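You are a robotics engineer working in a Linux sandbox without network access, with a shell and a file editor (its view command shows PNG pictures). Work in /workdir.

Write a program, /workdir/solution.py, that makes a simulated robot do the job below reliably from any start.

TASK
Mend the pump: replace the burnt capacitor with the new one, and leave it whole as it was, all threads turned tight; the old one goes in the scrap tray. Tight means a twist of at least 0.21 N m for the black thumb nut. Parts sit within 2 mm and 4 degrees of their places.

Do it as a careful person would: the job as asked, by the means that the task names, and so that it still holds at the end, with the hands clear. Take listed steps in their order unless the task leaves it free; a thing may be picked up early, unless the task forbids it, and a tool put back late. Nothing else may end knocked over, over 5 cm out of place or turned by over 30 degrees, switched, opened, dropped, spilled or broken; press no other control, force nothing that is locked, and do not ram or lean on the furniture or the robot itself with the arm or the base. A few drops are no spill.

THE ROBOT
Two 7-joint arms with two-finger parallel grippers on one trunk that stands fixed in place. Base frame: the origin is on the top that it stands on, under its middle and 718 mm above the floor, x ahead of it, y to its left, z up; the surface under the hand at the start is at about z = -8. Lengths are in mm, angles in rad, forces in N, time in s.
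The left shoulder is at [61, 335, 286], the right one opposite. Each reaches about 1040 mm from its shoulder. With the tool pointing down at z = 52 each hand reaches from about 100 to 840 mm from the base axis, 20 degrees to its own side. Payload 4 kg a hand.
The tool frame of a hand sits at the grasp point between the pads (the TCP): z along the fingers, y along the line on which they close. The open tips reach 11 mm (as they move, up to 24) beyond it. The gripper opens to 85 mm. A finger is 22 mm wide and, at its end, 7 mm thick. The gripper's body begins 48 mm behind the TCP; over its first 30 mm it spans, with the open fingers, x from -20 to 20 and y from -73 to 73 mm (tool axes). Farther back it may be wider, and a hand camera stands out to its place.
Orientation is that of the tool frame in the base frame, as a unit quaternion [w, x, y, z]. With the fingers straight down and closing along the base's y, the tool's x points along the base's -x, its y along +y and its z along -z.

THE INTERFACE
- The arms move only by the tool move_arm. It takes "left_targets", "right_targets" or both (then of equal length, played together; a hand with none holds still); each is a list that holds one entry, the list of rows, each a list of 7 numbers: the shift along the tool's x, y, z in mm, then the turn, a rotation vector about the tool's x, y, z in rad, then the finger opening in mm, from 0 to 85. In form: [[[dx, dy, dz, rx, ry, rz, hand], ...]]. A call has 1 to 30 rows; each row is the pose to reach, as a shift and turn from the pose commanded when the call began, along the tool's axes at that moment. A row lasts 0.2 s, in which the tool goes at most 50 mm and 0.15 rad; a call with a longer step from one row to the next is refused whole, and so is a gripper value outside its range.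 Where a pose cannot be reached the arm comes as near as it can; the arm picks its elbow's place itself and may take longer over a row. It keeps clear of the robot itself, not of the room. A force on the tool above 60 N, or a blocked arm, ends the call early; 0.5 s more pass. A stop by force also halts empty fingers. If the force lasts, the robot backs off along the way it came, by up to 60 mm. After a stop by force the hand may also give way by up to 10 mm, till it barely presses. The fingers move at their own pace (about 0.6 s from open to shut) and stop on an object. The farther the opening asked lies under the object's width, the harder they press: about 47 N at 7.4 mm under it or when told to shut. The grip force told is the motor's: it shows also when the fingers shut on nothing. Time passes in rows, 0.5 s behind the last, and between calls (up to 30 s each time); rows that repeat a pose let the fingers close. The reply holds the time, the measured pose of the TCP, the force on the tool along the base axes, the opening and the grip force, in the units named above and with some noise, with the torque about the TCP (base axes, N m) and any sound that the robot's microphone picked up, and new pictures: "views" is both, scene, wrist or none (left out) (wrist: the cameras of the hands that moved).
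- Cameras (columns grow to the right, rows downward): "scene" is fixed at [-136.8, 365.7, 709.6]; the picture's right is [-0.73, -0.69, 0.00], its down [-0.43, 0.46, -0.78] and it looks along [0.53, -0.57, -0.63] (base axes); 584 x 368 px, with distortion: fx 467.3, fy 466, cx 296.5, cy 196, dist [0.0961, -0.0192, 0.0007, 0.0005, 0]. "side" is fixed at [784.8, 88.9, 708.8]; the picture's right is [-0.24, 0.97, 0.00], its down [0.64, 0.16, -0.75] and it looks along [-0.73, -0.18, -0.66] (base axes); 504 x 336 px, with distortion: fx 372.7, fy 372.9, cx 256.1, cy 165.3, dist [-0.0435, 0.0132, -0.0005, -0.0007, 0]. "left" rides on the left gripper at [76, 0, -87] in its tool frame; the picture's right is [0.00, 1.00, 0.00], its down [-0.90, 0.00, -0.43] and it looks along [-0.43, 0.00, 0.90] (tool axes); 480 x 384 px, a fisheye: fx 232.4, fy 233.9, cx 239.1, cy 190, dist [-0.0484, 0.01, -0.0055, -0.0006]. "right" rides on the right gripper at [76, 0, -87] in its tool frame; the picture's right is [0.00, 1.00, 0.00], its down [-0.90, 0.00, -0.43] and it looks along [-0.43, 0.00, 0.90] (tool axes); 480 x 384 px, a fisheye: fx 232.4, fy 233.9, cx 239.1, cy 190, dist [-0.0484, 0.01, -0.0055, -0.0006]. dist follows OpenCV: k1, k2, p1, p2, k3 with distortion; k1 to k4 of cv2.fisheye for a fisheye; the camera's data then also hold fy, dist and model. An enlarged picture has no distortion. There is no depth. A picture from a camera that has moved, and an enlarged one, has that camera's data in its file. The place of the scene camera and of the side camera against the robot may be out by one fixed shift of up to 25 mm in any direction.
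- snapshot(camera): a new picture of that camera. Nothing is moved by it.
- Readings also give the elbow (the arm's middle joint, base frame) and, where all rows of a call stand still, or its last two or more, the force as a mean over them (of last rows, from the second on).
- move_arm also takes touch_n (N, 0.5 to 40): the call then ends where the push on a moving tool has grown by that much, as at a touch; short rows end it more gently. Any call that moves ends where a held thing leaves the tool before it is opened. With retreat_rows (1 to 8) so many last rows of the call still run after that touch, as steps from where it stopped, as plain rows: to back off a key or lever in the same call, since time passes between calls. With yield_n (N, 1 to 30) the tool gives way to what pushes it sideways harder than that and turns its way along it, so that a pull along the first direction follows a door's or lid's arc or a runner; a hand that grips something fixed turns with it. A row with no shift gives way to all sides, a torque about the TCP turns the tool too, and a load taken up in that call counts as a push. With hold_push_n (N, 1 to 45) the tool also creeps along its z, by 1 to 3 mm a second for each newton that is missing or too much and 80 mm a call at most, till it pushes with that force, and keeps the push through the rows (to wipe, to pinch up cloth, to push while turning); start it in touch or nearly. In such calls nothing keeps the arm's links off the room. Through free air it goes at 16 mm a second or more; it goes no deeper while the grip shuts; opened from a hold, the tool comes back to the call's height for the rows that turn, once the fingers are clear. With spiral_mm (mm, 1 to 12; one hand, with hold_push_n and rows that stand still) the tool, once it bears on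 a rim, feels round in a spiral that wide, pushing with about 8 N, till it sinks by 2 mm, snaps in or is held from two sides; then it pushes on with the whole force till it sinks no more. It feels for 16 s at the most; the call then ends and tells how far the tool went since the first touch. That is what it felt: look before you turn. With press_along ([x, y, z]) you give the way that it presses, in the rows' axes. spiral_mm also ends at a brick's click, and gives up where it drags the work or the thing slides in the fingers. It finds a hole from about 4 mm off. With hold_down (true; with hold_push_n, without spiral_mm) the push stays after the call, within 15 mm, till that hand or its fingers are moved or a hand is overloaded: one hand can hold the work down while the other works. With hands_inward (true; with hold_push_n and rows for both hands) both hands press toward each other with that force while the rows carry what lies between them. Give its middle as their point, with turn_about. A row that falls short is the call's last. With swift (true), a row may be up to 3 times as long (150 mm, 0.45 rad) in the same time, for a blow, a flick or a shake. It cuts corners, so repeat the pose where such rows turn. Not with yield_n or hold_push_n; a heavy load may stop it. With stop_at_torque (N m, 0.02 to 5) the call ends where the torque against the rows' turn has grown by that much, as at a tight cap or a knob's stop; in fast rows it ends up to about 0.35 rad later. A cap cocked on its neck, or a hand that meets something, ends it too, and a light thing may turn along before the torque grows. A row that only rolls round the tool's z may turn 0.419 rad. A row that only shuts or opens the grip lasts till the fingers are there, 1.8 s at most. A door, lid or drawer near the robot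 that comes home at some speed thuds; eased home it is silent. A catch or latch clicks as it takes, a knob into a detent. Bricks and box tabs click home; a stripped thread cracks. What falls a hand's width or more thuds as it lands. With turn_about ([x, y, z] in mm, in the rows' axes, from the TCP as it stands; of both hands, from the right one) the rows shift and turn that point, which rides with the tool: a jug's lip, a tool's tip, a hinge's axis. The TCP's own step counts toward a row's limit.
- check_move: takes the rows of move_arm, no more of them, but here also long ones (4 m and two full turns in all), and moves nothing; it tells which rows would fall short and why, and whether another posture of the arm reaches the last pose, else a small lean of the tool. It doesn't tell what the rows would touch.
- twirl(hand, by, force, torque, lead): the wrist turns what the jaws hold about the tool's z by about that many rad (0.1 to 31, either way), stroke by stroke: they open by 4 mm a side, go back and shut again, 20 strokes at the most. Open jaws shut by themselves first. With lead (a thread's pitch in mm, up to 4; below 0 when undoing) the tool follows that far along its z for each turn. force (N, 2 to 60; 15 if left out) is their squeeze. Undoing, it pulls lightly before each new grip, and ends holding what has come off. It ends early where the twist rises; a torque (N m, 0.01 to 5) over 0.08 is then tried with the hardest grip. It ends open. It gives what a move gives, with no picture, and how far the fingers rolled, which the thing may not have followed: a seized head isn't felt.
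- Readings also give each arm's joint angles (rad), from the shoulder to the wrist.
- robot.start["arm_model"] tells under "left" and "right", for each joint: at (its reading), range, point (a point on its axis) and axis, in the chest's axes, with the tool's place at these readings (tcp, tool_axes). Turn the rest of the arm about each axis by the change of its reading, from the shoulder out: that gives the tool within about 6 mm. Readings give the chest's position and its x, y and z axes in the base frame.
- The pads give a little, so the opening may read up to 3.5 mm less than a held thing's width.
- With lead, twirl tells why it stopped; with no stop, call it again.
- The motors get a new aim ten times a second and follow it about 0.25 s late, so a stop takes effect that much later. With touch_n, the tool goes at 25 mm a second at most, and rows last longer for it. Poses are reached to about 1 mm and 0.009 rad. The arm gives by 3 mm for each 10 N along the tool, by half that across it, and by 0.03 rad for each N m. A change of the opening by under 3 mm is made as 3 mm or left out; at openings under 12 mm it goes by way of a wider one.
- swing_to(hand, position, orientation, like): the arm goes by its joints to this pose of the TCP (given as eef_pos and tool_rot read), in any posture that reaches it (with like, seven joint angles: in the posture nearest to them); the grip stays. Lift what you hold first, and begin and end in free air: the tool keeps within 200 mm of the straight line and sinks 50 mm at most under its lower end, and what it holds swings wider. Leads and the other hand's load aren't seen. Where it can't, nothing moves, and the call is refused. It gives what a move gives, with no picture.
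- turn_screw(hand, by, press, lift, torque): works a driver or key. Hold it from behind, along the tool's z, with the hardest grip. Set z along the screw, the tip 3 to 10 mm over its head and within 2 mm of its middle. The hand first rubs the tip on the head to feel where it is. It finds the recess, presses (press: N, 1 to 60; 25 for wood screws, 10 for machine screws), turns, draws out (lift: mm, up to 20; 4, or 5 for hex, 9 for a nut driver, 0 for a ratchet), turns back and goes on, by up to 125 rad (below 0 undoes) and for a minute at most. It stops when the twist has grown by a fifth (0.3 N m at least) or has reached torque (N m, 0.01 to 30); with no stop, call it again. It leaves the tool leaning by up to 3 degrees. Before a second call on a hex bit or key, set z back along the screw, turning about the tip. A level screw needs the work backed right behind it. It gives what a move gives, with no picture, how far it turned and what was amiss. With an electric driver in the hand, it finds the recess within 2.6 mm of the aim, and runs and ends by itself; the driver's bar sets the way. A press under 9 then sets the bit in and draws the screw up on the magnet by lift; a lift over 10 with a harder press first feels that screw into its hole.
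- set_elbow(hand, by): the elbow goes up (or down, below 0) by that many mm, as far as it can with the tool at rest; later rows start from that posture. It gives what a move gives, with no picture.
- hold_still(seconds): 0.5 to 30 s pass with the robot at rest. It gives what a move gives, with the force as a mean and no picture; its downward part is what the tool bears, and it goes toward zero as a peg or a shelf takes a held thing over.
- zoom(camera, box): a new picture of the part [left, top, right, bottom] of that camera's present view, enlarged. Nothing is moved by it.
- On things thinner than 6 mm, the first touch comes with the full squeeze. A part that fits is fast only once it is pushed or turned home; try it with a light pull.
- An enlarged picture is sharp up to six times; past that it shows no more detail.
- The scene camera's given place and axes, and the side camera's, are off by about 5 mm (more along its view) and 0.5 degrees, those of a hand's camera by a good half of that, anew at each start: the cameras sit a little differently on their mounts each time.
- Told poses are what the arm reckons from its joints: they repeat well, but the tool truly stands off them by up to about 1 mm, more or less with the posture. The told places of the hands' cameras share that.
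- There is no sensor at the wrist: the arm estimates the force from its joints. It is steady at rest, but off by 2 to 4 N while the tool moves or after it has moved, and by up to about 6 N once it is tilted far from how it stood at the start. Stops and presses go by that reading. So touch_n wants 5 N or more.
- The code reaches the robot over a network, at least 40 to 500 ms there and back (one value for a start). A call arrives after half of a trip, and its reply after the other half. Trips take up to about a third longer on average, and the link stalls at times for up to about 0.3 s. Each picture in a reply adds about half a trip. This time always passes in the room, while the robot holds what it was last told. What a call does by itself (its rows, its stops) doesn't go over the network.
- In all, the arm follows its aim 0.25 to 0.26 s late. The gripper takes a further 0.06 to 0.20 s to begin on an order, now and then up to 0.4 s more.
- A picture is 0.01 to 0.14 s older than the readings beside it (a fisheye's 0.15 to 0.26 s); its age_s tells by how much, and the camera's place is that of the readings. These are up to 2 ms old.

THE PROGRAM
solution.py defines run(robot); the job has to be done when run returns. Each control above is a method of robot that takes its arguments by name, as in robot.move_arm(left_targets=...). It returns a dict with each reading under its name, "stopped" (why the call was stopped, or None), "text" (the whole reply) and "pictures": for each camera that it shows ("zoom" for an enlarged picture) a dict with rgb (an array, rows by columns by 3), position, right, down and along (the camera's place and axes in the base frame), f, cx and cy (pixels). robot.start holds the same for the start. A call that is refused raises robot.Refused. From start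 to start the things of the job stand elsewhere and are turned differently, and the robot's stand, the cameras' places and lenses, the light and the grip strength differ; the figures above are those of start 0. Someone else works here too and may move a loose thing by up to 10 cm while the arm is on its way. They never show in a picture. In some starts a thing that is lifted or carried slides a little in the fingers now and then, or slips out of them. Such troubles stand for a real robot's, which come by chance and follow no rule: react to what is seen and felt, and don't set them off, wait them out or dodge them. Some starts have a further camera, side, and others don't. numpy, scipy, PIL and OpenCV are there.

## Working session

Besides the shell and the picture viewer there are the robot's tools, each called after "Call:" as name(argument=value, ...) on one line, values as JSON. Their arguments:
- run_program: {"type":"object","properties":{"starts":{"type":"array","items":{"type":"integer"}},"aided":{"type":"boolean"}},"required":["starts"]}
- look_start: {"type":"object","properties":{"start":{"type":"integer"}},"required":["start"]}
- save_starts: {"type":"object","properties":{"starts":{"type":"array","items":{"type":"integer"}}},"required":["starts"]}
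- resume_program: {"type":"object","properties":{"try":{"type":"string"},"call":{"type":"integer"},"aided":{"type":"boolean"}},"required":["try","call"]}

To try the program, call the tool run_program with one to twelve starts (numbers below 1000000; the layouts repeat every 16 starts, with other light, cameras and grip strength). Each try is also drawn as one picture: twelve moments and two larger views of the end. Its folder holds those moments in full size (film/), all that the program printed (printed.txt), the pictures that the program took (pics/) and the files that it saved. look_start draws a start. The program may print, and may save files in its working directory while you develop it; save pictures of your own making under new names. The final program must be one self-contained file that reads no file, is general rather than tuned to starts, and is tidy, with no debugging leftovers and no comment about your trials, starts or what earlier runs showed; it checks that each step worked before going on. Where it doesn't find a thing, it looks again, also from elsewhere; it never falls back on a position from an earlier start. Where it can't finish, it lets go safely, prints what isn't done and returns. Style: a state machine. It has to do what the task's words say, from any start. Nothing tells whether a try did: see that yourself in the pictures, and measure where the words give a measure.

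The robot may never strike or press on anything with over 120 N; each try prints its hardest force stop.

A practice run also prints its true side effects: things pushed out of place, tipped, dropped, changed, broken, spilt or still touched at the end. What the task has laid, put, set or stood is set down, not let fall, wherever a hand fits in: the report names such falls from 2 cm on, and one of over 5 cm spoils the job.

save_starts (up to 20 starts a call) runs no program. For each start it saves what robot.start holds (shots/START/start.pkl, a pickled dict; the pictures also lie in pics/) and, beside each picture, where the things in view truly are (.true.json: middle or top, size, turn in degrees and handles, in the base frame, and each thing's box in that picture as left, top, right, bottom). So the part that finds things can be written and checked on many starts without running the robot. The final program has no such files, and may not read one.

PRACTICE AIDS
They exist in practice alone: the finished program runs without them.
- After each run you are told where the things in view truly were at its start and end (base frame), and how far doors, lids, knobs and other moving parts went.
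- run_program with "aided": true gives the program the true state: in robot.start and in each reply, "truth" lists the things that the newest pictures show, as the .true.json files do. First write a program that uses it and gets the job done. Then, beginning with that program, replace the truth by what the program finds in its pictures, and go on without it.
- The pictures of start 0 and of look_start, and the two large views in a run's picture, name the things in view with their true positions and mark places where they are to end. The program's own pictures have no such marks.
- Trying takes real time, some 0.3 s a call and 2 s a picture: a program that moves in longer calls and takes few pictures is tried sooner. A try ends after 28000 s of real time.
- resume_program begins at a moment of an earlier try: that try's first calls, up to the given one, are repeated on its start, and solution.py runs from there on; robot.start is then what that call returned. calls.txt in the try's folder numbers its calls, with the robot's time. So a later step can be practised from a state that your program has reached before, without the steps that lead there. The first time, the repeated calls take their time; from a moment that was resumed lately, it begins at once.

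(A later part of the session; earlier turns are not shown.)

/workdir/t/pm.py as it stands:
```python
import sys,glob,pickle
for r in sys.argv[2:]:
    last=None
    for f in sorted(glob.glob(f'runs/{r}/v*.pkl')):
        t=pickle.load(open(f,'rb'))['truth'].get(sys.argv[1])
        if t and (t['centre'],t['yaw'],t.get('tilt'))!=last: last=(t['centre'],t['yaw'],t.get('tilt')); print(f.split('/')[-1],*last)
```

```bash
cd /workdir && sed -n 307,344p runs/022_start50/log.txt | sed -E 's/ q=\[[^]]*\]//' | cut -c1-260; python3 t/pm.py 'grey terminal cover' 022_start50 022_start56;  sed -n 314,357p runs/022_start56/log.txt | sed -E 's/ q=\[[^]]*\]//' | cut -c1-260
```

```text
== take_cover #226 t=554.5 main=left size=0.960 table=-1.3 cpu=57
  #227 move_arm left n=9  t=557.7 p=[51.8, -170.2, 133.7] F=[1.1, 0.1, 0.1] M=[0.02, 0.1, 0.01] w=0.0/25.2 
  picture v228_take_cover_zl
  #229 move_arm left n=1  t=559.2 p=[53.1, -173.2, 102.2] F=[1.3, -0.2, 1.0] M=[-0.06, 0.16, 0.05] w=75.1/0.0 
  #230 move_arm left n=1  t=559.9 p=[53.1, -173.3, 102.3] F=[1.1, -0.1, 1.0] M=[-0.05, 0.14, 0.05] w=75.1/0.0 
  #231 move_arm left n=2  t=560.9 p=[53.1, -175.0, 100.7] F=[1.2, -0.5, 1.5] M=[-0.02, 0.16, 0.12] w=75.1/0.0 
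  #232 move_arm left n=10 {'touch_n': 10.0} t=563.5 p=[52.9, -174.8, 51.0] F=[1.6, -0.5, 2.0] M=[0.03, 0.08, 0.07] w=75.1/0.0 
  #233 move_arm left n=1  t=564.9 p=[53.1, -174.6, 52.0] F=[0.4, -0.5, 0.5] M=[0.04, -0.11, 0.02] w=49.3/0.0 
!! TROUBLE take_cover the left hand has no proper hold of the cover ['take_cover', 'take']
   place cover [  33.43 -186.01   58.5 ] x [-0.87 -0.5  -0.  ] z [-0.  0.  1.]
take_cover: the left hand has no proper hold of the cover
== recover #233 t=564.9 main=left size=0.960 table=-1.3 cpu=57
  #234 move_arm left n=5  t=567.2 p=[51.9, -174.4, 75.4] F=[0.3, 0.6, 1.9] M=[-0.09, 0.02, 0.0] w=49.3/0.1 
  #235 move_arm left n=5  t=568.9 p=[52.3, -174.1, 101.0] F=[0.3, -1.0, 0.0] M=[0.03, 0.03, -0.02] w=49.3/0.0 
== take_cover #235 t=568.9 main=left size=0.960 table=-1.3 cpu=57
  #236 move_arm left n=1  t=569.8 p=[51.6, -170.7, 134.7] F=[1.8, -0.7, 0.7] M=[0.08, 0.34, 0.03] w=49.3/0.1 
  picture v237_take_cover_zl
    fit cover 1 found 0.12 moved [-8.19 -2.32  5.2 ] turned [-0.13  2.39 -2.33]
!! TROUBLE take_cover the cover is not where it was ['take_cover', 'see_cover', 'see']
take_cover: the cover is not where it was
== recover #237 t=569.8 main=left size=0.960 table=-1.3 cpu=58
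  #238 move_arm left n=4  t=572.6 p=[27.4, -160.2, 219.1] F=[1.2, -0.6, 1.4] M=[0.06, 0.23, 0.13] w=85.3/0.0 
  picture v239_recover_zl
  #240 move_arm left n=5  t=574.8 p=[-41.0, -144.6, 128.4] F=[0.5, 0.2, 1.2] M=[0.02, -0.18, -0.01] w=85.3/0.0 
  picture v241_recover_zl
   place cover [ -62.21 -161.57   58.41] x [-0.89 -0.46 -0.  ] z [-0.  0.  1.]
== take_cover #241 t=574.8 main=left size=0.960 table=-1.3 cpu=59
  #242 move_arm left n=1  t=575.7 p=[-42.8, -145.9, 133.7] F=[0.5, -0.4, 0.4] M=[-0.02, -0.08, -0.12] w=85.3/0.0 
  picture v243_take_cover_zl
  #244 move_arm left n=1  t=577.2 p=[-43.1, -149.4, 101.1] F=[0.3, -0.5, 0.3] M=[0.02, -0.03, 0.09] w=75.1/0.0 
  #245 move_arm left n=1  t=578.0 p=[-43.1, -149.5, 101.4] F=[0.2, -0.4, 0.4] M=[0.0, -0.02, 0.09] w=75.1/0.0 
  #246 move_arm left n=2  t=579.0 p=[-41.9, -151.6, 101.1] F=[0.5, -0.6, 1.4] M=[0.08, -0.05, 0.02] w=75.1/0.1 
  #247 move_arm left n=10 {'touch_n': 10.0} t=581.5 p=[-41.6, -151.9, 51.8] F=[1.3, -0.3, 0.9] M=[-0.04, 0.11, 0.08] w=75.1/0.0 
  #248 move_arm left n=1  t=583.0 p=[-41.6, -152.0, 52.0] F=[1.4, -0.1, 2.2] M=[-0.02, 0.05, 0.11] w=54.4/24.7 
  #249 move_arm left n=4  t=584.4 p=[-41.9, -151.7, 63.4] F=[0.3, 1.5, -0.7] M=[-0.27, -0.02, -0.11] w=54.4/24.5 
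  #250 move_arm left n=7  t=586.4 p=[-42.0, -151.4, 136.5] F=[1.9, -0.2, -0.3] M=[-0.08, 0.36, 0.11] w=54.4/24.5 
   place cover [ -62.05 -161.99   58.51] x [-0.88 -0.47 -0.  ] z [-0.  0.  1.]
== fit_cover #250 t=586.4 main=left size=0.960 table=-1.3 cpu=59
v004_survey_fr.pkl [291.0, -1.0, 144.0] -86.0 0
v087_unscrew_zl.pkl [291.0, -2.0, 144.0] -86.0 0
v120_pull_old_zl.pkl [53.0, -174.0, 28.0] -150.0 0
v237_take_cover_zl.pkl [-42.0, -151.0, 28.0] -152.0 0
v252_fit_cover_zl.pkl [297.0, -86.0, 245.0] -87.0 0
v254_fit_cover_zl.pkl [292.0, -1.0, 238.0] -87.0 0
v265_fit_cover_zl.pkl [291.0, -2.0, 144.0] -86.0 0
v003_survey_fr.pkl [130.0, 3.0, 155.0] 87.0 0
v078_unscrew_zl.pkl [131.0, 3.0, 155.0] 87.0 0
v100_pull_old_zl.pkl [161.0, -183.0, 31.0] 90.0 0
v236_take_cover_zl.pkl [186.0, -275.0, 31.0] 90.0 0
v254_fit_cover_zl.pkl [134.0, 88.0, 255.0] 86.0 0
v256_fit_cover_zl.pkl [130.0, 4.0, 252.0] 87.0 0
v264_fit_cover_zl.pkl [130.0, 3.0, 155.0] 87.0 0
v298_tighten_zl.pkl [130.0, 3.0, 154.0] 87.0 0
== take_cover #220 t=593.7 main=left size=1.016 table=1.0 cpu=50
  #221 move_arm right n=10  t=596.6 p=[322.7, -233.7, 227.3] F=[-1.2, -0.8, -2.2] M=[0.28, -0.09, -0.01] w=0.0/30.3 
  #222 move_arm right n=9  t=599.1 p=[410.8, -379.5, 320.2] F=[-2.3, -0.2, -1.7] M=[0.13, -0.3, 0.06] w=0.0/29.8 
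  #223 swing_to right n=0  t=601.8 p=[410.9, -379.5, 322.1] F=[-1.6, -1.4, -1.1] M=[0.34, -0.43, -0.05] w=0.0/29.9 
  #224 move_arm right n=9  t=604.2 p=[379.8, -560.4, 419.9] F=[0.8, -0.2, -0.6] M=[0.16, 0.16, 0.01] w=0.0/30.0 
  #225 move_arm left n=13  t=608.2 p=[502.1, 136.5, 282.1] F=[0.6, -0.8, -1.9] M=[0.22, 0.01, 0.07] w=70.8/0.0 
  #226 move_arm left n=12  t=612.0 p=[164.5, -183.5, 141.6] F=[-0.2, -1.1, -0.5] M=[0.19, -0.04, 0.03] w=70.8/0.1 
  picture v227_take_cover_zl
  #228 move_arm left n=1  t=614.2 p=[161.1, -182.8, 103.4] F=[-0.7, -2.3, -0.3] M=[0.35, 0.13, 0.12] w=75.7/0.0 
  #229 move_arm left n=1  t=615.0 p=[161.2, -182.7, 103.3] F=[-0.5, -2.2, -0.5] M=[0.34, 0.15, 0.12] w=75.7/0.0 
  #230 move_arm left n=2  t=616.0 p=[161.1, -184.1, 104.8] F=[-0.8, -1.1, 0.6] M=[0.21, 0.06, 0.1] w=75.7/0.1 
  #231 move_arm left n=11 {'touch_n': 10.0} t=618.8 p=[161.2, -183.7, 54.9] F=[-1.0, -0.3, 0.6] M=[0.01, -0.24, 0.11] w=75.7/0.1 
  #232 move_arm left n=1  t=620.0 p=[161.2, -183.8, 54.9] F=[-0.7, -0.5, 0.9] M=[0.04, -0.19, 0.11] w=52.9/0.0 
!! TROUBLE take_cover the left hand has no proper hold of the cover ['take_cover', 'take']
   place cover [ 161.44 -159.87   64.25] x [0. 1. 0.] z [ 0. -0.  1.]
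take_cover: the left hand has no proper hold of the cover
== recover #232 t=620.0 main=left size=1.016 table=1.0 cpu=50
  #233 move_arm left n=5  t=621.6 p=[161.4, -184.1, 79.8] F=[-0.6, -1.3, -1.3] M=[0.2, -0.15, 0.01] w=52.9/0.1 
  #234 move_arm left n=5  t=623.2 p=[161.3, -183.2, 105.0] F=[-2.2, 0.0, -0.6] M=[0.03, -0.3, -0.05] w=52.9/0.1 
== take_cover #234 t=623.2 main=left size=1.016 table=1.0 cpu=50
  #235 move_arm left n=1  t=624.1 p=[164.1, -184.6, 138.4] F=[-1.5, -2.4, -1.1] M=[0.32, -0.09, -0.02] w=52.9/0.0 
  picture v236_take_cover_zl
    fit cover 1 found 0.17 moved [13.39  5.18  1.46] turned [-1.08  1.42 -0.36]
!! TROUBLE take_cover the cover is not where it was ['take_cover', 'see_cover', 'see']
take_cover: the cover is not where it was
== recover #236 t=624.1 main=left size=1.016 table=1.0 cpu=51
  #237 move_arm left n=3  t=626.5 p=[163.8, -163.0, 223.3] F=[-0.2, -3.1, 0.2] M=[0.45, 0.07, 0.08] w=85.1/0.0 
  picture v238_recover_zl
  #239 move_arm left n=5  t=628.6 p=[200.3, -267.7, 128.0] F=[0.1, -0.1, -1.6] M=[0.17, 0.03, 0.0] w=85.1/0.2 
  picture v240_recover_zl
   place cover [ 186.85 -251.33   64.05] x [0.01 1.   0.  ] z [-0. -0.  1.]
== take_cover #240 t=628.6 main=left size=1.016 table=1.0 cpu=51
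  #241 move_arm left n=6  t=630.6 p=[189.1, -262.5, 132.7] F=[-0.4, -0.1, -1.2] M=[0.1, -0.02, -0.08] w=85.1/0.1 
  picture v242_take_cover_zl
  #243 move_arm left n=2  t=631.8 p=[186.1, -272.9, 102.6] F=[0.3, -0.3, -1.8] M=[0.08, 0.14, 0.22] w=75.2/0.2 
  #244 move_arm left n=1  t=632.6 p=[186.0, -272.7, 102.8] F=[0.3, -0.2, -1.6] M=[0.08, 0.14, 0.21] w=75.2/0.0 
  #245 move_arm left n=2  t=633.6 p=[186.5, -275.2, 104.8] F=[0.2, 0.6, -1.4] M=[-0.09, 0.07, 0.05] w=75.2/0.0 
  #246 move_arm left n=2  t=634.6 p=[186.6, -273.7, 104.8] F=[-0.5, 1.0, -0.5] M=[-0.12, -0.06, 0.11] w=75.2/0.0 
  #247 move_arm left n=11 {'touch_n': 10.0} t=637.4 p=[186.4, -274.4, 54.6] F=[-0.1, -1.0, 0.0] M=[0.31, -0.02, 0.13] w=75.2/0.0 
  #248 move_arm left n=1  t=638.6 p=[186.5, -274.6, 54.8] F=[0.1, -1.8, 0.0] M=[0.41, -0.01, 0.11] w=57.5/22.4 
  #249 move_arm left n=4  t=640.0 p=[186.2, -274.3, 66.2] F=[-0.4, -0.5, -2.0] M=[0.2, -0.08, -0.07] w=57.5/22.3 
  #250 move_arm left n=7  t=642.0 p=[185.5, -274.9, 143.5] F=[1.6, -2.2, -2.9] M=[0.27, 0.31, 0.02] w=57.5/22.3 
   place cover [ 186.68 -250.32   64.06] x [ 0.  1. -0.] z [0. 0. 1.]
== fit_cover #250 t=642.0 main=left size=1.016 table=1.0 cpu=52
```

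```bash
cd /workdir && sed -n 199,306p runs/022_start51/log.txt | sed -E 's/ q=\[[^]]*\]//' | cut -c1-230;  python3 t/pm.py 'new capacitor' 022_start51
```

```text
== pick_new #152 t=407.0 main=left size=0.999 table=-6.4 cpu=16
  #153 move_arm left n=13  t=410.7 p=[490.0, 157.3, 330.0] F=[-0.7, 0.6, -0.4] M=[-0.11, -0.02, 0.05] w=85.1/0.0 
  #154 move_arm left n=12  t=413.8 p=[380.4, 558.7, 422.8] F=[0.3, -0.3, 0.8] M=[0.03, 0.08, 0.05] w=85.1/0.1 
  #155 swing_to left n=0  t=416.4 p=[379.6, 559.1, 419.5] F=[-0.5, 0.2, -0.2] M=[-0.13, 0.12, -0.05] w=85.1/0.0 
  #156 move_arm right n=10  t=419.9 p=[477.6, -175.5, 418.5] F=[-0.9, -0.3, 1.4] M=[0.03, 0.01, -0.17] w=85.1/0.1 
  #157 move_arm right n=9  t=422.4 p=[420.4, 82.0, 278.7] F=[-1.2, -0.1, 0.4] M=[-0.08, -0.13, 0.1] w=85.1/0.0 
  #158 move_arm right n=9  t=424.8 p=[273.8, 236.9, 99.1] F=[-0.1, 1.2, 1.5] M=[-0.18, -0.02, 0.05] w=85.1/0.0 
  picture v159_pick_new_zr
    fit new 1 found 0.62 moved [ 1.32 -9.42  8.14] turned [ 0.86 -9.83 -0.  ]
    fit new 1 found 0.78 moved [ 0.08 -0.21  0.97] turned [-0.02 -0.52  0.  ]
    blades 0.10 roll 35
    blades 0.16 roll 4
  #160 move_arm right n=12  t=432.4 p=[277.0, 232.1, 84.4] F=[-1.7, -1.1, 1.0] M=[0.02, -0.24, 0.03] w=43.5/0.0 
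  #161 move_arm right n=11  t=435.1 p=[282.0, 227.0, 71.2] F=[-1.4, 0.1, 1.4] M=[0.08, -0.11, 0.04] w=43.5/0.1 
  picture v162_pick_new_zr
    fit new 1 found 0.81 moved [-1.79  1.13 -0.82] turned [ 0.24 11.98  0.  ]
    fit new 1 found 0.81 moved [-0.   -0.03 -0.06] turned [0.   0.06 0.  ]
    blades 0.72 roll 11
    blades 0.19 roll 17
  #163 move_arm right n=1  t=439.1 p=[279.7, 230.8, 70.8] F=[-1.4, 0.4, -0.4] M=[0.02, -0.27, 0.04] w=43.5/0.1 
  #164 move_arm right n=1  t=439.9 p=[279.3, 230.7, 70.4] F=[-1.7, 1.1, 0.0] M=[-0.1, -0.3, 0.03] w=43.5/0.1 
  #165 move_arm right n=2  t=440.9 p=[282.6, 230.4, 71.0] F=[-1.3, -0.4, 0.1] M=[-0.01, -0.23, -0.01] w=43.5/0.0 
  #166 move_arm right n=2  t=441.9 p=[281.6, 230.9, 71.5] F=[-1.6, 0.4, 0.4] M=[-0.13, -0.26, -0.1] w=43.5/0.0 
  #167 move_arm right n=10 {'touch_n': 10.0} t=444.4 p=[282.0, 229.8, 22.0] F=[-0.9, 0.8, 1.9] M=[-0.12, -0.09, 0.07] w=43.5/0.0 
  #168 move_arm right n=1  t=445.4 p=[281.6, 229.1, 22.9] F=[-1.4, 0.3, 0.7] M=[-0.18, -0.26, -0.05] w=28.8/49.8 
  #169 move_arm right n=4  t=447.0 p=[281.6, 230.5, 69.8] F=[-0.8, 0.6, -0.8] M=[-0.01, -0.04, 0.05] w=28.8/51.1 
  picture v170_pick_new_zr
    fit new 1 found 0.27 moved [ 1.3  -1.21 -1.25] turned [-0.17 -9.29 -0.55]
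    fit new 1 found 0.35 moved [ 2.94  0.77 -8.55] turned [  3.36 -23.24   1.44]
    fit new 1 found 0.36 moved [ 0.05 -0.04 -0.19] turned [ 0.33 -0.4   0.04]
   place new [281.58 240.71   8.52] x [-0.01  0.21  0.98] z [ 0.03 -0.98  0.21]
== hand_over #170 t=447.0 main=left size=0.999 table=-6.4 cpu=26
  picture v171_hand_over_zr
    blades 0.35 roll 28
  #172 move_arm right n=10  t=454.3 p=[293.0, 137.7, 123.6] F=[-0.9, 0.8, 0.3] M=[-0.23, -0.07, -0.03] w=28.8/51.0 
  #173 swing_to right n=0  t=458.1 p=[294.4, 138.0, 124.8] F=[-2.9, -0.4, -1.2] M=[0.07, -0.42, -0.16] w=28.8/50.4 
  #174 move_arm right n=10  t=460.7 p=[318.3, 73.9, 167.1] F=[-2.2, 0.7, 0.4] M=[-0.29, -0.37, -0.2] w=28.8/50.7 
  #175 move_arm right n=10  t=463.2 p=[340.6, 0.8, 189.2] F=[-3.9, 2.4, 0.0] M=[-0.47, -0.48, -0.4] w=28.8/51.0 
  picture v176_hand_over_zr
    fit new 1 found 0.33 moved [ 2.18  1.12 -1.48] turned [ -3.36 -11.71   1.09]
    fit new 1 found 0.36 moved [ 1.4   0.33 -1.48] turned [ -3.61 -14.74   1.2 ]
    fit new 1 found 0.35 moved [-0.27 -0.54  0.08] turned [ 0.7  -0.84 -0.15]
  #177 move_arm left n=7  t=468.4 p=[435.2, 303.8, 335.7] F=[-0.2, 1.0, 1.0] M=[-0.23, 0.24, 0.0] w=50.4/0.0 
  #178 move_arm left n=7  t=470.4 p=[339.7, 89.9, 276.2] F=[-1.2, 0.5, 1.4] M=[0.0, 0.11, 0.2] w=50.4/0.0 
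  #179 move_arm left n=2  t=471.3 p=[339.6, 58.3, 238.5] F=[-0.6, 0.4, 3.9] M=[0.19, 0.27, 0.08] w=50.4/0.0 
  picture v180_hand_over_zl
    fit new 1 found 0.16 moved [ 4.87  0.54 -1.16] turned [-1.28  0.24 -0.  ]
!! TROUBLE hand_over the new capacitor is not to be seen in the helping hand ['hand_over']
hand_over: the new capacitor is not to be seen in the helping hand
== recover #180 t=471.3 main=left size=0.999 table=-6.4 cpu=31
  picture v181_recover_zr
    fit new 1 found 0.31 moved [ 2.3   1.27 -1.55] turned [ -3.56 -12.12   1.2 ]
    fit new 1 found 0.38 moved [ 2.87  1.05 -4.79] turned [ -5.95 -17.58   1.45]
    fit new 1 found 0.39 moved [-0.04 -0.02  0.08] turned [0.25 0.   0.07]
  #182 move_arm left n=8  t=477.1 p=[454.4, 302.4, 326.8] F=[0.2, 1.7, 1.7] M=[-0.22, 0.09, 0.07] w=50.4/0.0 
  #183 move_arm left n=7  t=479.1 p=[379.6, 560.1, 420.2] F=[-0.2, -0.2, 0.2] M=[-0.02, -0.02, -0.03] w=50.4/0.1 
  #184 move_arm right n=13  t=482.8 p=[235.7, 88.3, 178.0] F=[-0.8, 0.5, -0.4] M=[-0.07, -0.12, -0.08] w=28.8/50.7 
  #185 move_arm right n=13  t=485.9 p=[113.0, 139.2, 157.0] F=[1.8, -0.3, 1.7] M=[0.11, 0.07, 0.15] w=28.8/50.4 
  #186 move_arm right n=12  t=488.9 p=[23.9, 164.9, 65.6] F=[-1.4, -0.5, 1.3] M=[-0.07, -0.08, 0.03] w=28.8/50.5 
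  #187 move_arm right n=7 {'touch_n': 10.0} t=491.0 p=[22.7, 164.5, 42.6] F=[-1.2, 0.5, 0.5] M=[-0.24, -0.19, -0.05] w=28.8/50.9 stopped in row 7 (right hand): the force on the tool changed by as much as was asked; the commanded p
  #188 move_arm right n=2 {'touch_n': 10.0} t=492.3 p=[23.3, 165.5, 42.5] F=[-1.1, 0.0, 2.8] M=[-0.15, -0.26, 0.0] w=28.8/50.7 stopped in row 2 (right hand): the force on the tool changed by as much as was asked; the commanded pos
!! TROUBLE recover something is in the way of the new ['recover', 'park', 'lower']
recover: something is in the way of the new
== recover #188 t=492.3 main=left size=0.999 table=-6.4 cpu=33
  picture v189_recover_zr
    fit new 1 found 0.31 moved [ 2.63  0.77 -1.72] turned [-2.56 -9.6   0.88]
    fit new 1 found 0.34 moved [ 3.83  0.66 -8.03] turned [ -7.56 -20.02   1.08]
    fit new 1 found 0.35 moved [-0.05 -0.05 -0.08] turned [-0.01 -0.56 -0.02]
  #190 move_arm right n=5  t=496.7 p=[25.3, 159.3, 65.0] F=[-0.9, 0.8, -0.5] M=[-0.32, -0.01, 0.05] w=28.8/50.7 
  #191 swing_to right n=0  t=499.1 p=[24.6, 160.3, 65.4] F=[-0.1, -1.2, 0.5] M=[0.11, -0.06, -0.03] w=28.8/50.5 
  #192 move_arm right n=7 {'touch_n': 10.0} t=501.2 p=[25.2, 160.8, 42.7] F=[0.1, 0.4, 2.9] M=[-0.16, -0.04, 0.12] w=28.8/51.0 stopped in row 7 (right hand): the force on the tool changed by as much as was asked; the commanded pos
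  #193 move_arm right n=2 {'touch_n': 10.0} t=502.4 p=[25.0, 160.5, 42.2] F=[-0.8, 0.7, 1.8] M=[-0.08, -0.2, 0.02] w=28.8/50.5 stopped in row 2 (right hand): the force on the tool changed by as much as was asked; the commanded pos
!! TROUBLE recover something is in the way of the new ['recover', 'park', 'lower']
recover: something is in the way of the new
== recover #193 t=502.4 main=left size=0.999 table=-6.4 cpu=36
  picture v194_recover_zr
    fit new 1 found 0.26 moved [ 2.52  1.56 -2.04] turned [-2.66 -9.31  1.15]
    fit new 1 found 0.31 moved [ 3.56  1.43 -7.49] turned [ -7.06 -18.62   1.41]
    fit new 1 found 0.32 moved [ 0.09  0.05 -1.  ] turned [-1.1  -2.42  0.14]
  #195 move_arm right n=5  t=506.8 p=[23.2, 163.8, 65.6] F=[0.9, 0.8, 0.8] M=[-0.12, 0.22, -0.09] w=28.8/51.0 
  #196 move_arm right n=7 {'touch_n': 10.0} t=509.0 p=[23.6, 165.3, 42.4] F=[-0.8, 0.3, 2.0] M=[-0.09, -0.18, -0.15] w=28.8/50.8 stopped in row 7 (right hand): the force on the tool changed by as much as was asked; the commanded p
  #197 move_arm right n=2 {'touch_n': 10.0} t=510.2 p=[23.3, 165.2, 42.0] F=[-1.3, -1.4, 1.2] M=[0.07, -0.18, -0.04] w=28.8/51.0 stopped in row 2 (right hand): the force on the tool changed by as much as was asked; the commanded p
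!! TROUBLE recover something is in the way of the new ['recover', 'park', 'lower']
recover: something is in the way of the new
== recover #197 t=510.2 main=left size=0.999 table=-6.4 cpu=39
  picture v198_recover_zr
    fit new 1 found 0.31 moved [ 2.57  1.58 -1.78] turned [-2.87 -8.33  0.98]
    fit new 1 found 0.34 moved [ 3.68  1.07 -8.32] turned [ -7.61 -19.51   1.15]
    fit new 1 found 0.36 moved [ 0.12 -0.01 -0.15] turned [ 0.14 -0.16 -0.05]
  #199 move_arm right n=1  t=513.8 p=[23.6, 164.4, 65.4] F=[-1.2, 1.4, 1.0] M=[-0.1, -0.08, 0.01] w=28.8/50.2 
  #200 move_arm right n=7 {'touch_n': 10.0} t=516.0 p=[23.8, 165.1, 41.8] F=[-2.3, 0.7, 2.7] M=[-0.12, -0.29, -0.05] w=28.8/50.5 stopped in row 7 (right hand): the force on the tool changed by as much as was asked; the commanded p
  #201 move_arm right n=2 {'touch_n': 10.0} t=517.3 p=[23.9, 165.3, 41.8] F=[-1.7, 0.7, 2.6] M=[-0.06, -0.2, -0.08] w=28.8/50.9 stopped in row 2 (right hand): the force on the tool changed by as much as was asked; the commanded po
!! TROUBLE recover something is in the way of the new ['recover', 'park', 'lower']
recover: something is in the way of the new
== recover #201 t=517.3 main=left size=0.999 table=-6.4 cpu=41
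  picture v202_recover_zr
    fit new 1 found 0.30 moved [ 2.55  1.51 -1.76] turned [-2.73 -8.46  0.98]
    fit new 1 found 0.68 moved [-3.25 -0.07  0.96] turned [-13.15 -23.68  -0.13]
    fit new 1 found 0.68 moved [-0.08 -0.    0.1 ] turned [-0.01  0.01 -0.  ]
== relay_new #202 t=517.3 main=left size=0.999 table=-6.4 cpu=43
  #203 move_arm right n=12  t=526.8 p=[186.0, 156.7, 409.7] F=[-1.7, 2.2, 0.8] M=[-0.38, -0.14, 0.18] w=28.8/51.1 
  #204 move_arm right n=12  t=529.8 p=[164.3, 194.5, 69.6] F=[-1.0, 0.9, 2.9] M=[-0.09, -0.09, 0.02] w=28.8/50.9 
  #205 move_arm right n=8 {'touch_n': 10.0} t=532.0 p=[164.4, 193.6, 33.1] F=[-0.7, 0.1, 0.8] M=[-0.06, 0.09, 0.15] w=28.8/50.9 
  #206 move_arm right n=15 {'touch_n': 7.0} t=534.7 p=[164.3, 193.6, 26.7] F=[-1.3, 0.9, 1.9] M=[-0.15, -0.26, 0.0] w=28.8/50.8 stopped in row 11 (right hand): the force on the tool changed by as much as was asked; the commanded p
  #207 move_arm right n=1  t=535.7 p=[164.2, 193.6, 26.6] F=[-1.1, 0.9, 1.1] M=[-0.19, -0.26, 0.0] w=40.8/0.0 
  #208 move_arm right n=2  t=536.6 p=[164.6, 193.0, 76.5] F=[-0.8, 0.8, 0.3] M=[0.0, 0.07, 0.1] w=40.8/0.0 
   place new [167.67 195.36   9.68] x [-0.23  0.41  0.88] z [-0.86 -0.5   0.01]
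== pick_new #208 t=536.6 main=left size=0.999 table=-6.4 cpu=48
v005_survey_fr.pkl [282.0, 221.0, 11.0] 134.0 78
v170_pick_new_zr.pkl [282.0, 220.0, 48.0] -121.0 109
v171_hand_over_zr.pkl [282.0, 220.0, 49.0] -121.0 109
v176_hand_over_zr.pkl [341.0, 23.0, 179.0] -57.0 71
v180_hand_over_zl.pkl [341.0, 22.0, 179.0] -57.0 71
v181_recover_zr.pkl [341.0, 22.0, 178.0] -57.0 71
v189_recover_zr.pkl [29.0, 165.0, 20.0] -23.0 119
v194_recover_zr.pkl [30.0, 164.0, 20.0] 7.0 119
v198_recover_zr.pkl [30.0, 166.0, 19.0] -24.0 117
v202_recover_zr.pkl [30.0, 165.0, 19.0] -24.0 117
v210_pick_new_zr.pkl [151.0, 186.0, 8.0] 121.0 90
v220_pick_new_zr.pkl [151.0, 186.0, 56.0] 120.0 90
v225_hand_over_zr.pkl [340.0, -183.0, 180.0] -70.0 58
v239_check_blades_zr.pkl [340.0, -183.0, 179.0] -91.0 57
v241_check_blades_zr.pkl [339.0, -182.0, 178.0] -161.0 57
v242_check_blades_zl.pkl [339.0, -182.0, 177.0] -160.0 57
v247_plug_in_zl.pkl [119.0, -27.0, 220.0] -113.0 1
v249_plug_in_zl.pkl [133.0, 27.0, 213.0] -113.0 1
v335_take_cover_zl.pkl [133.0, 27.0, 138.0] -105.0 1
```

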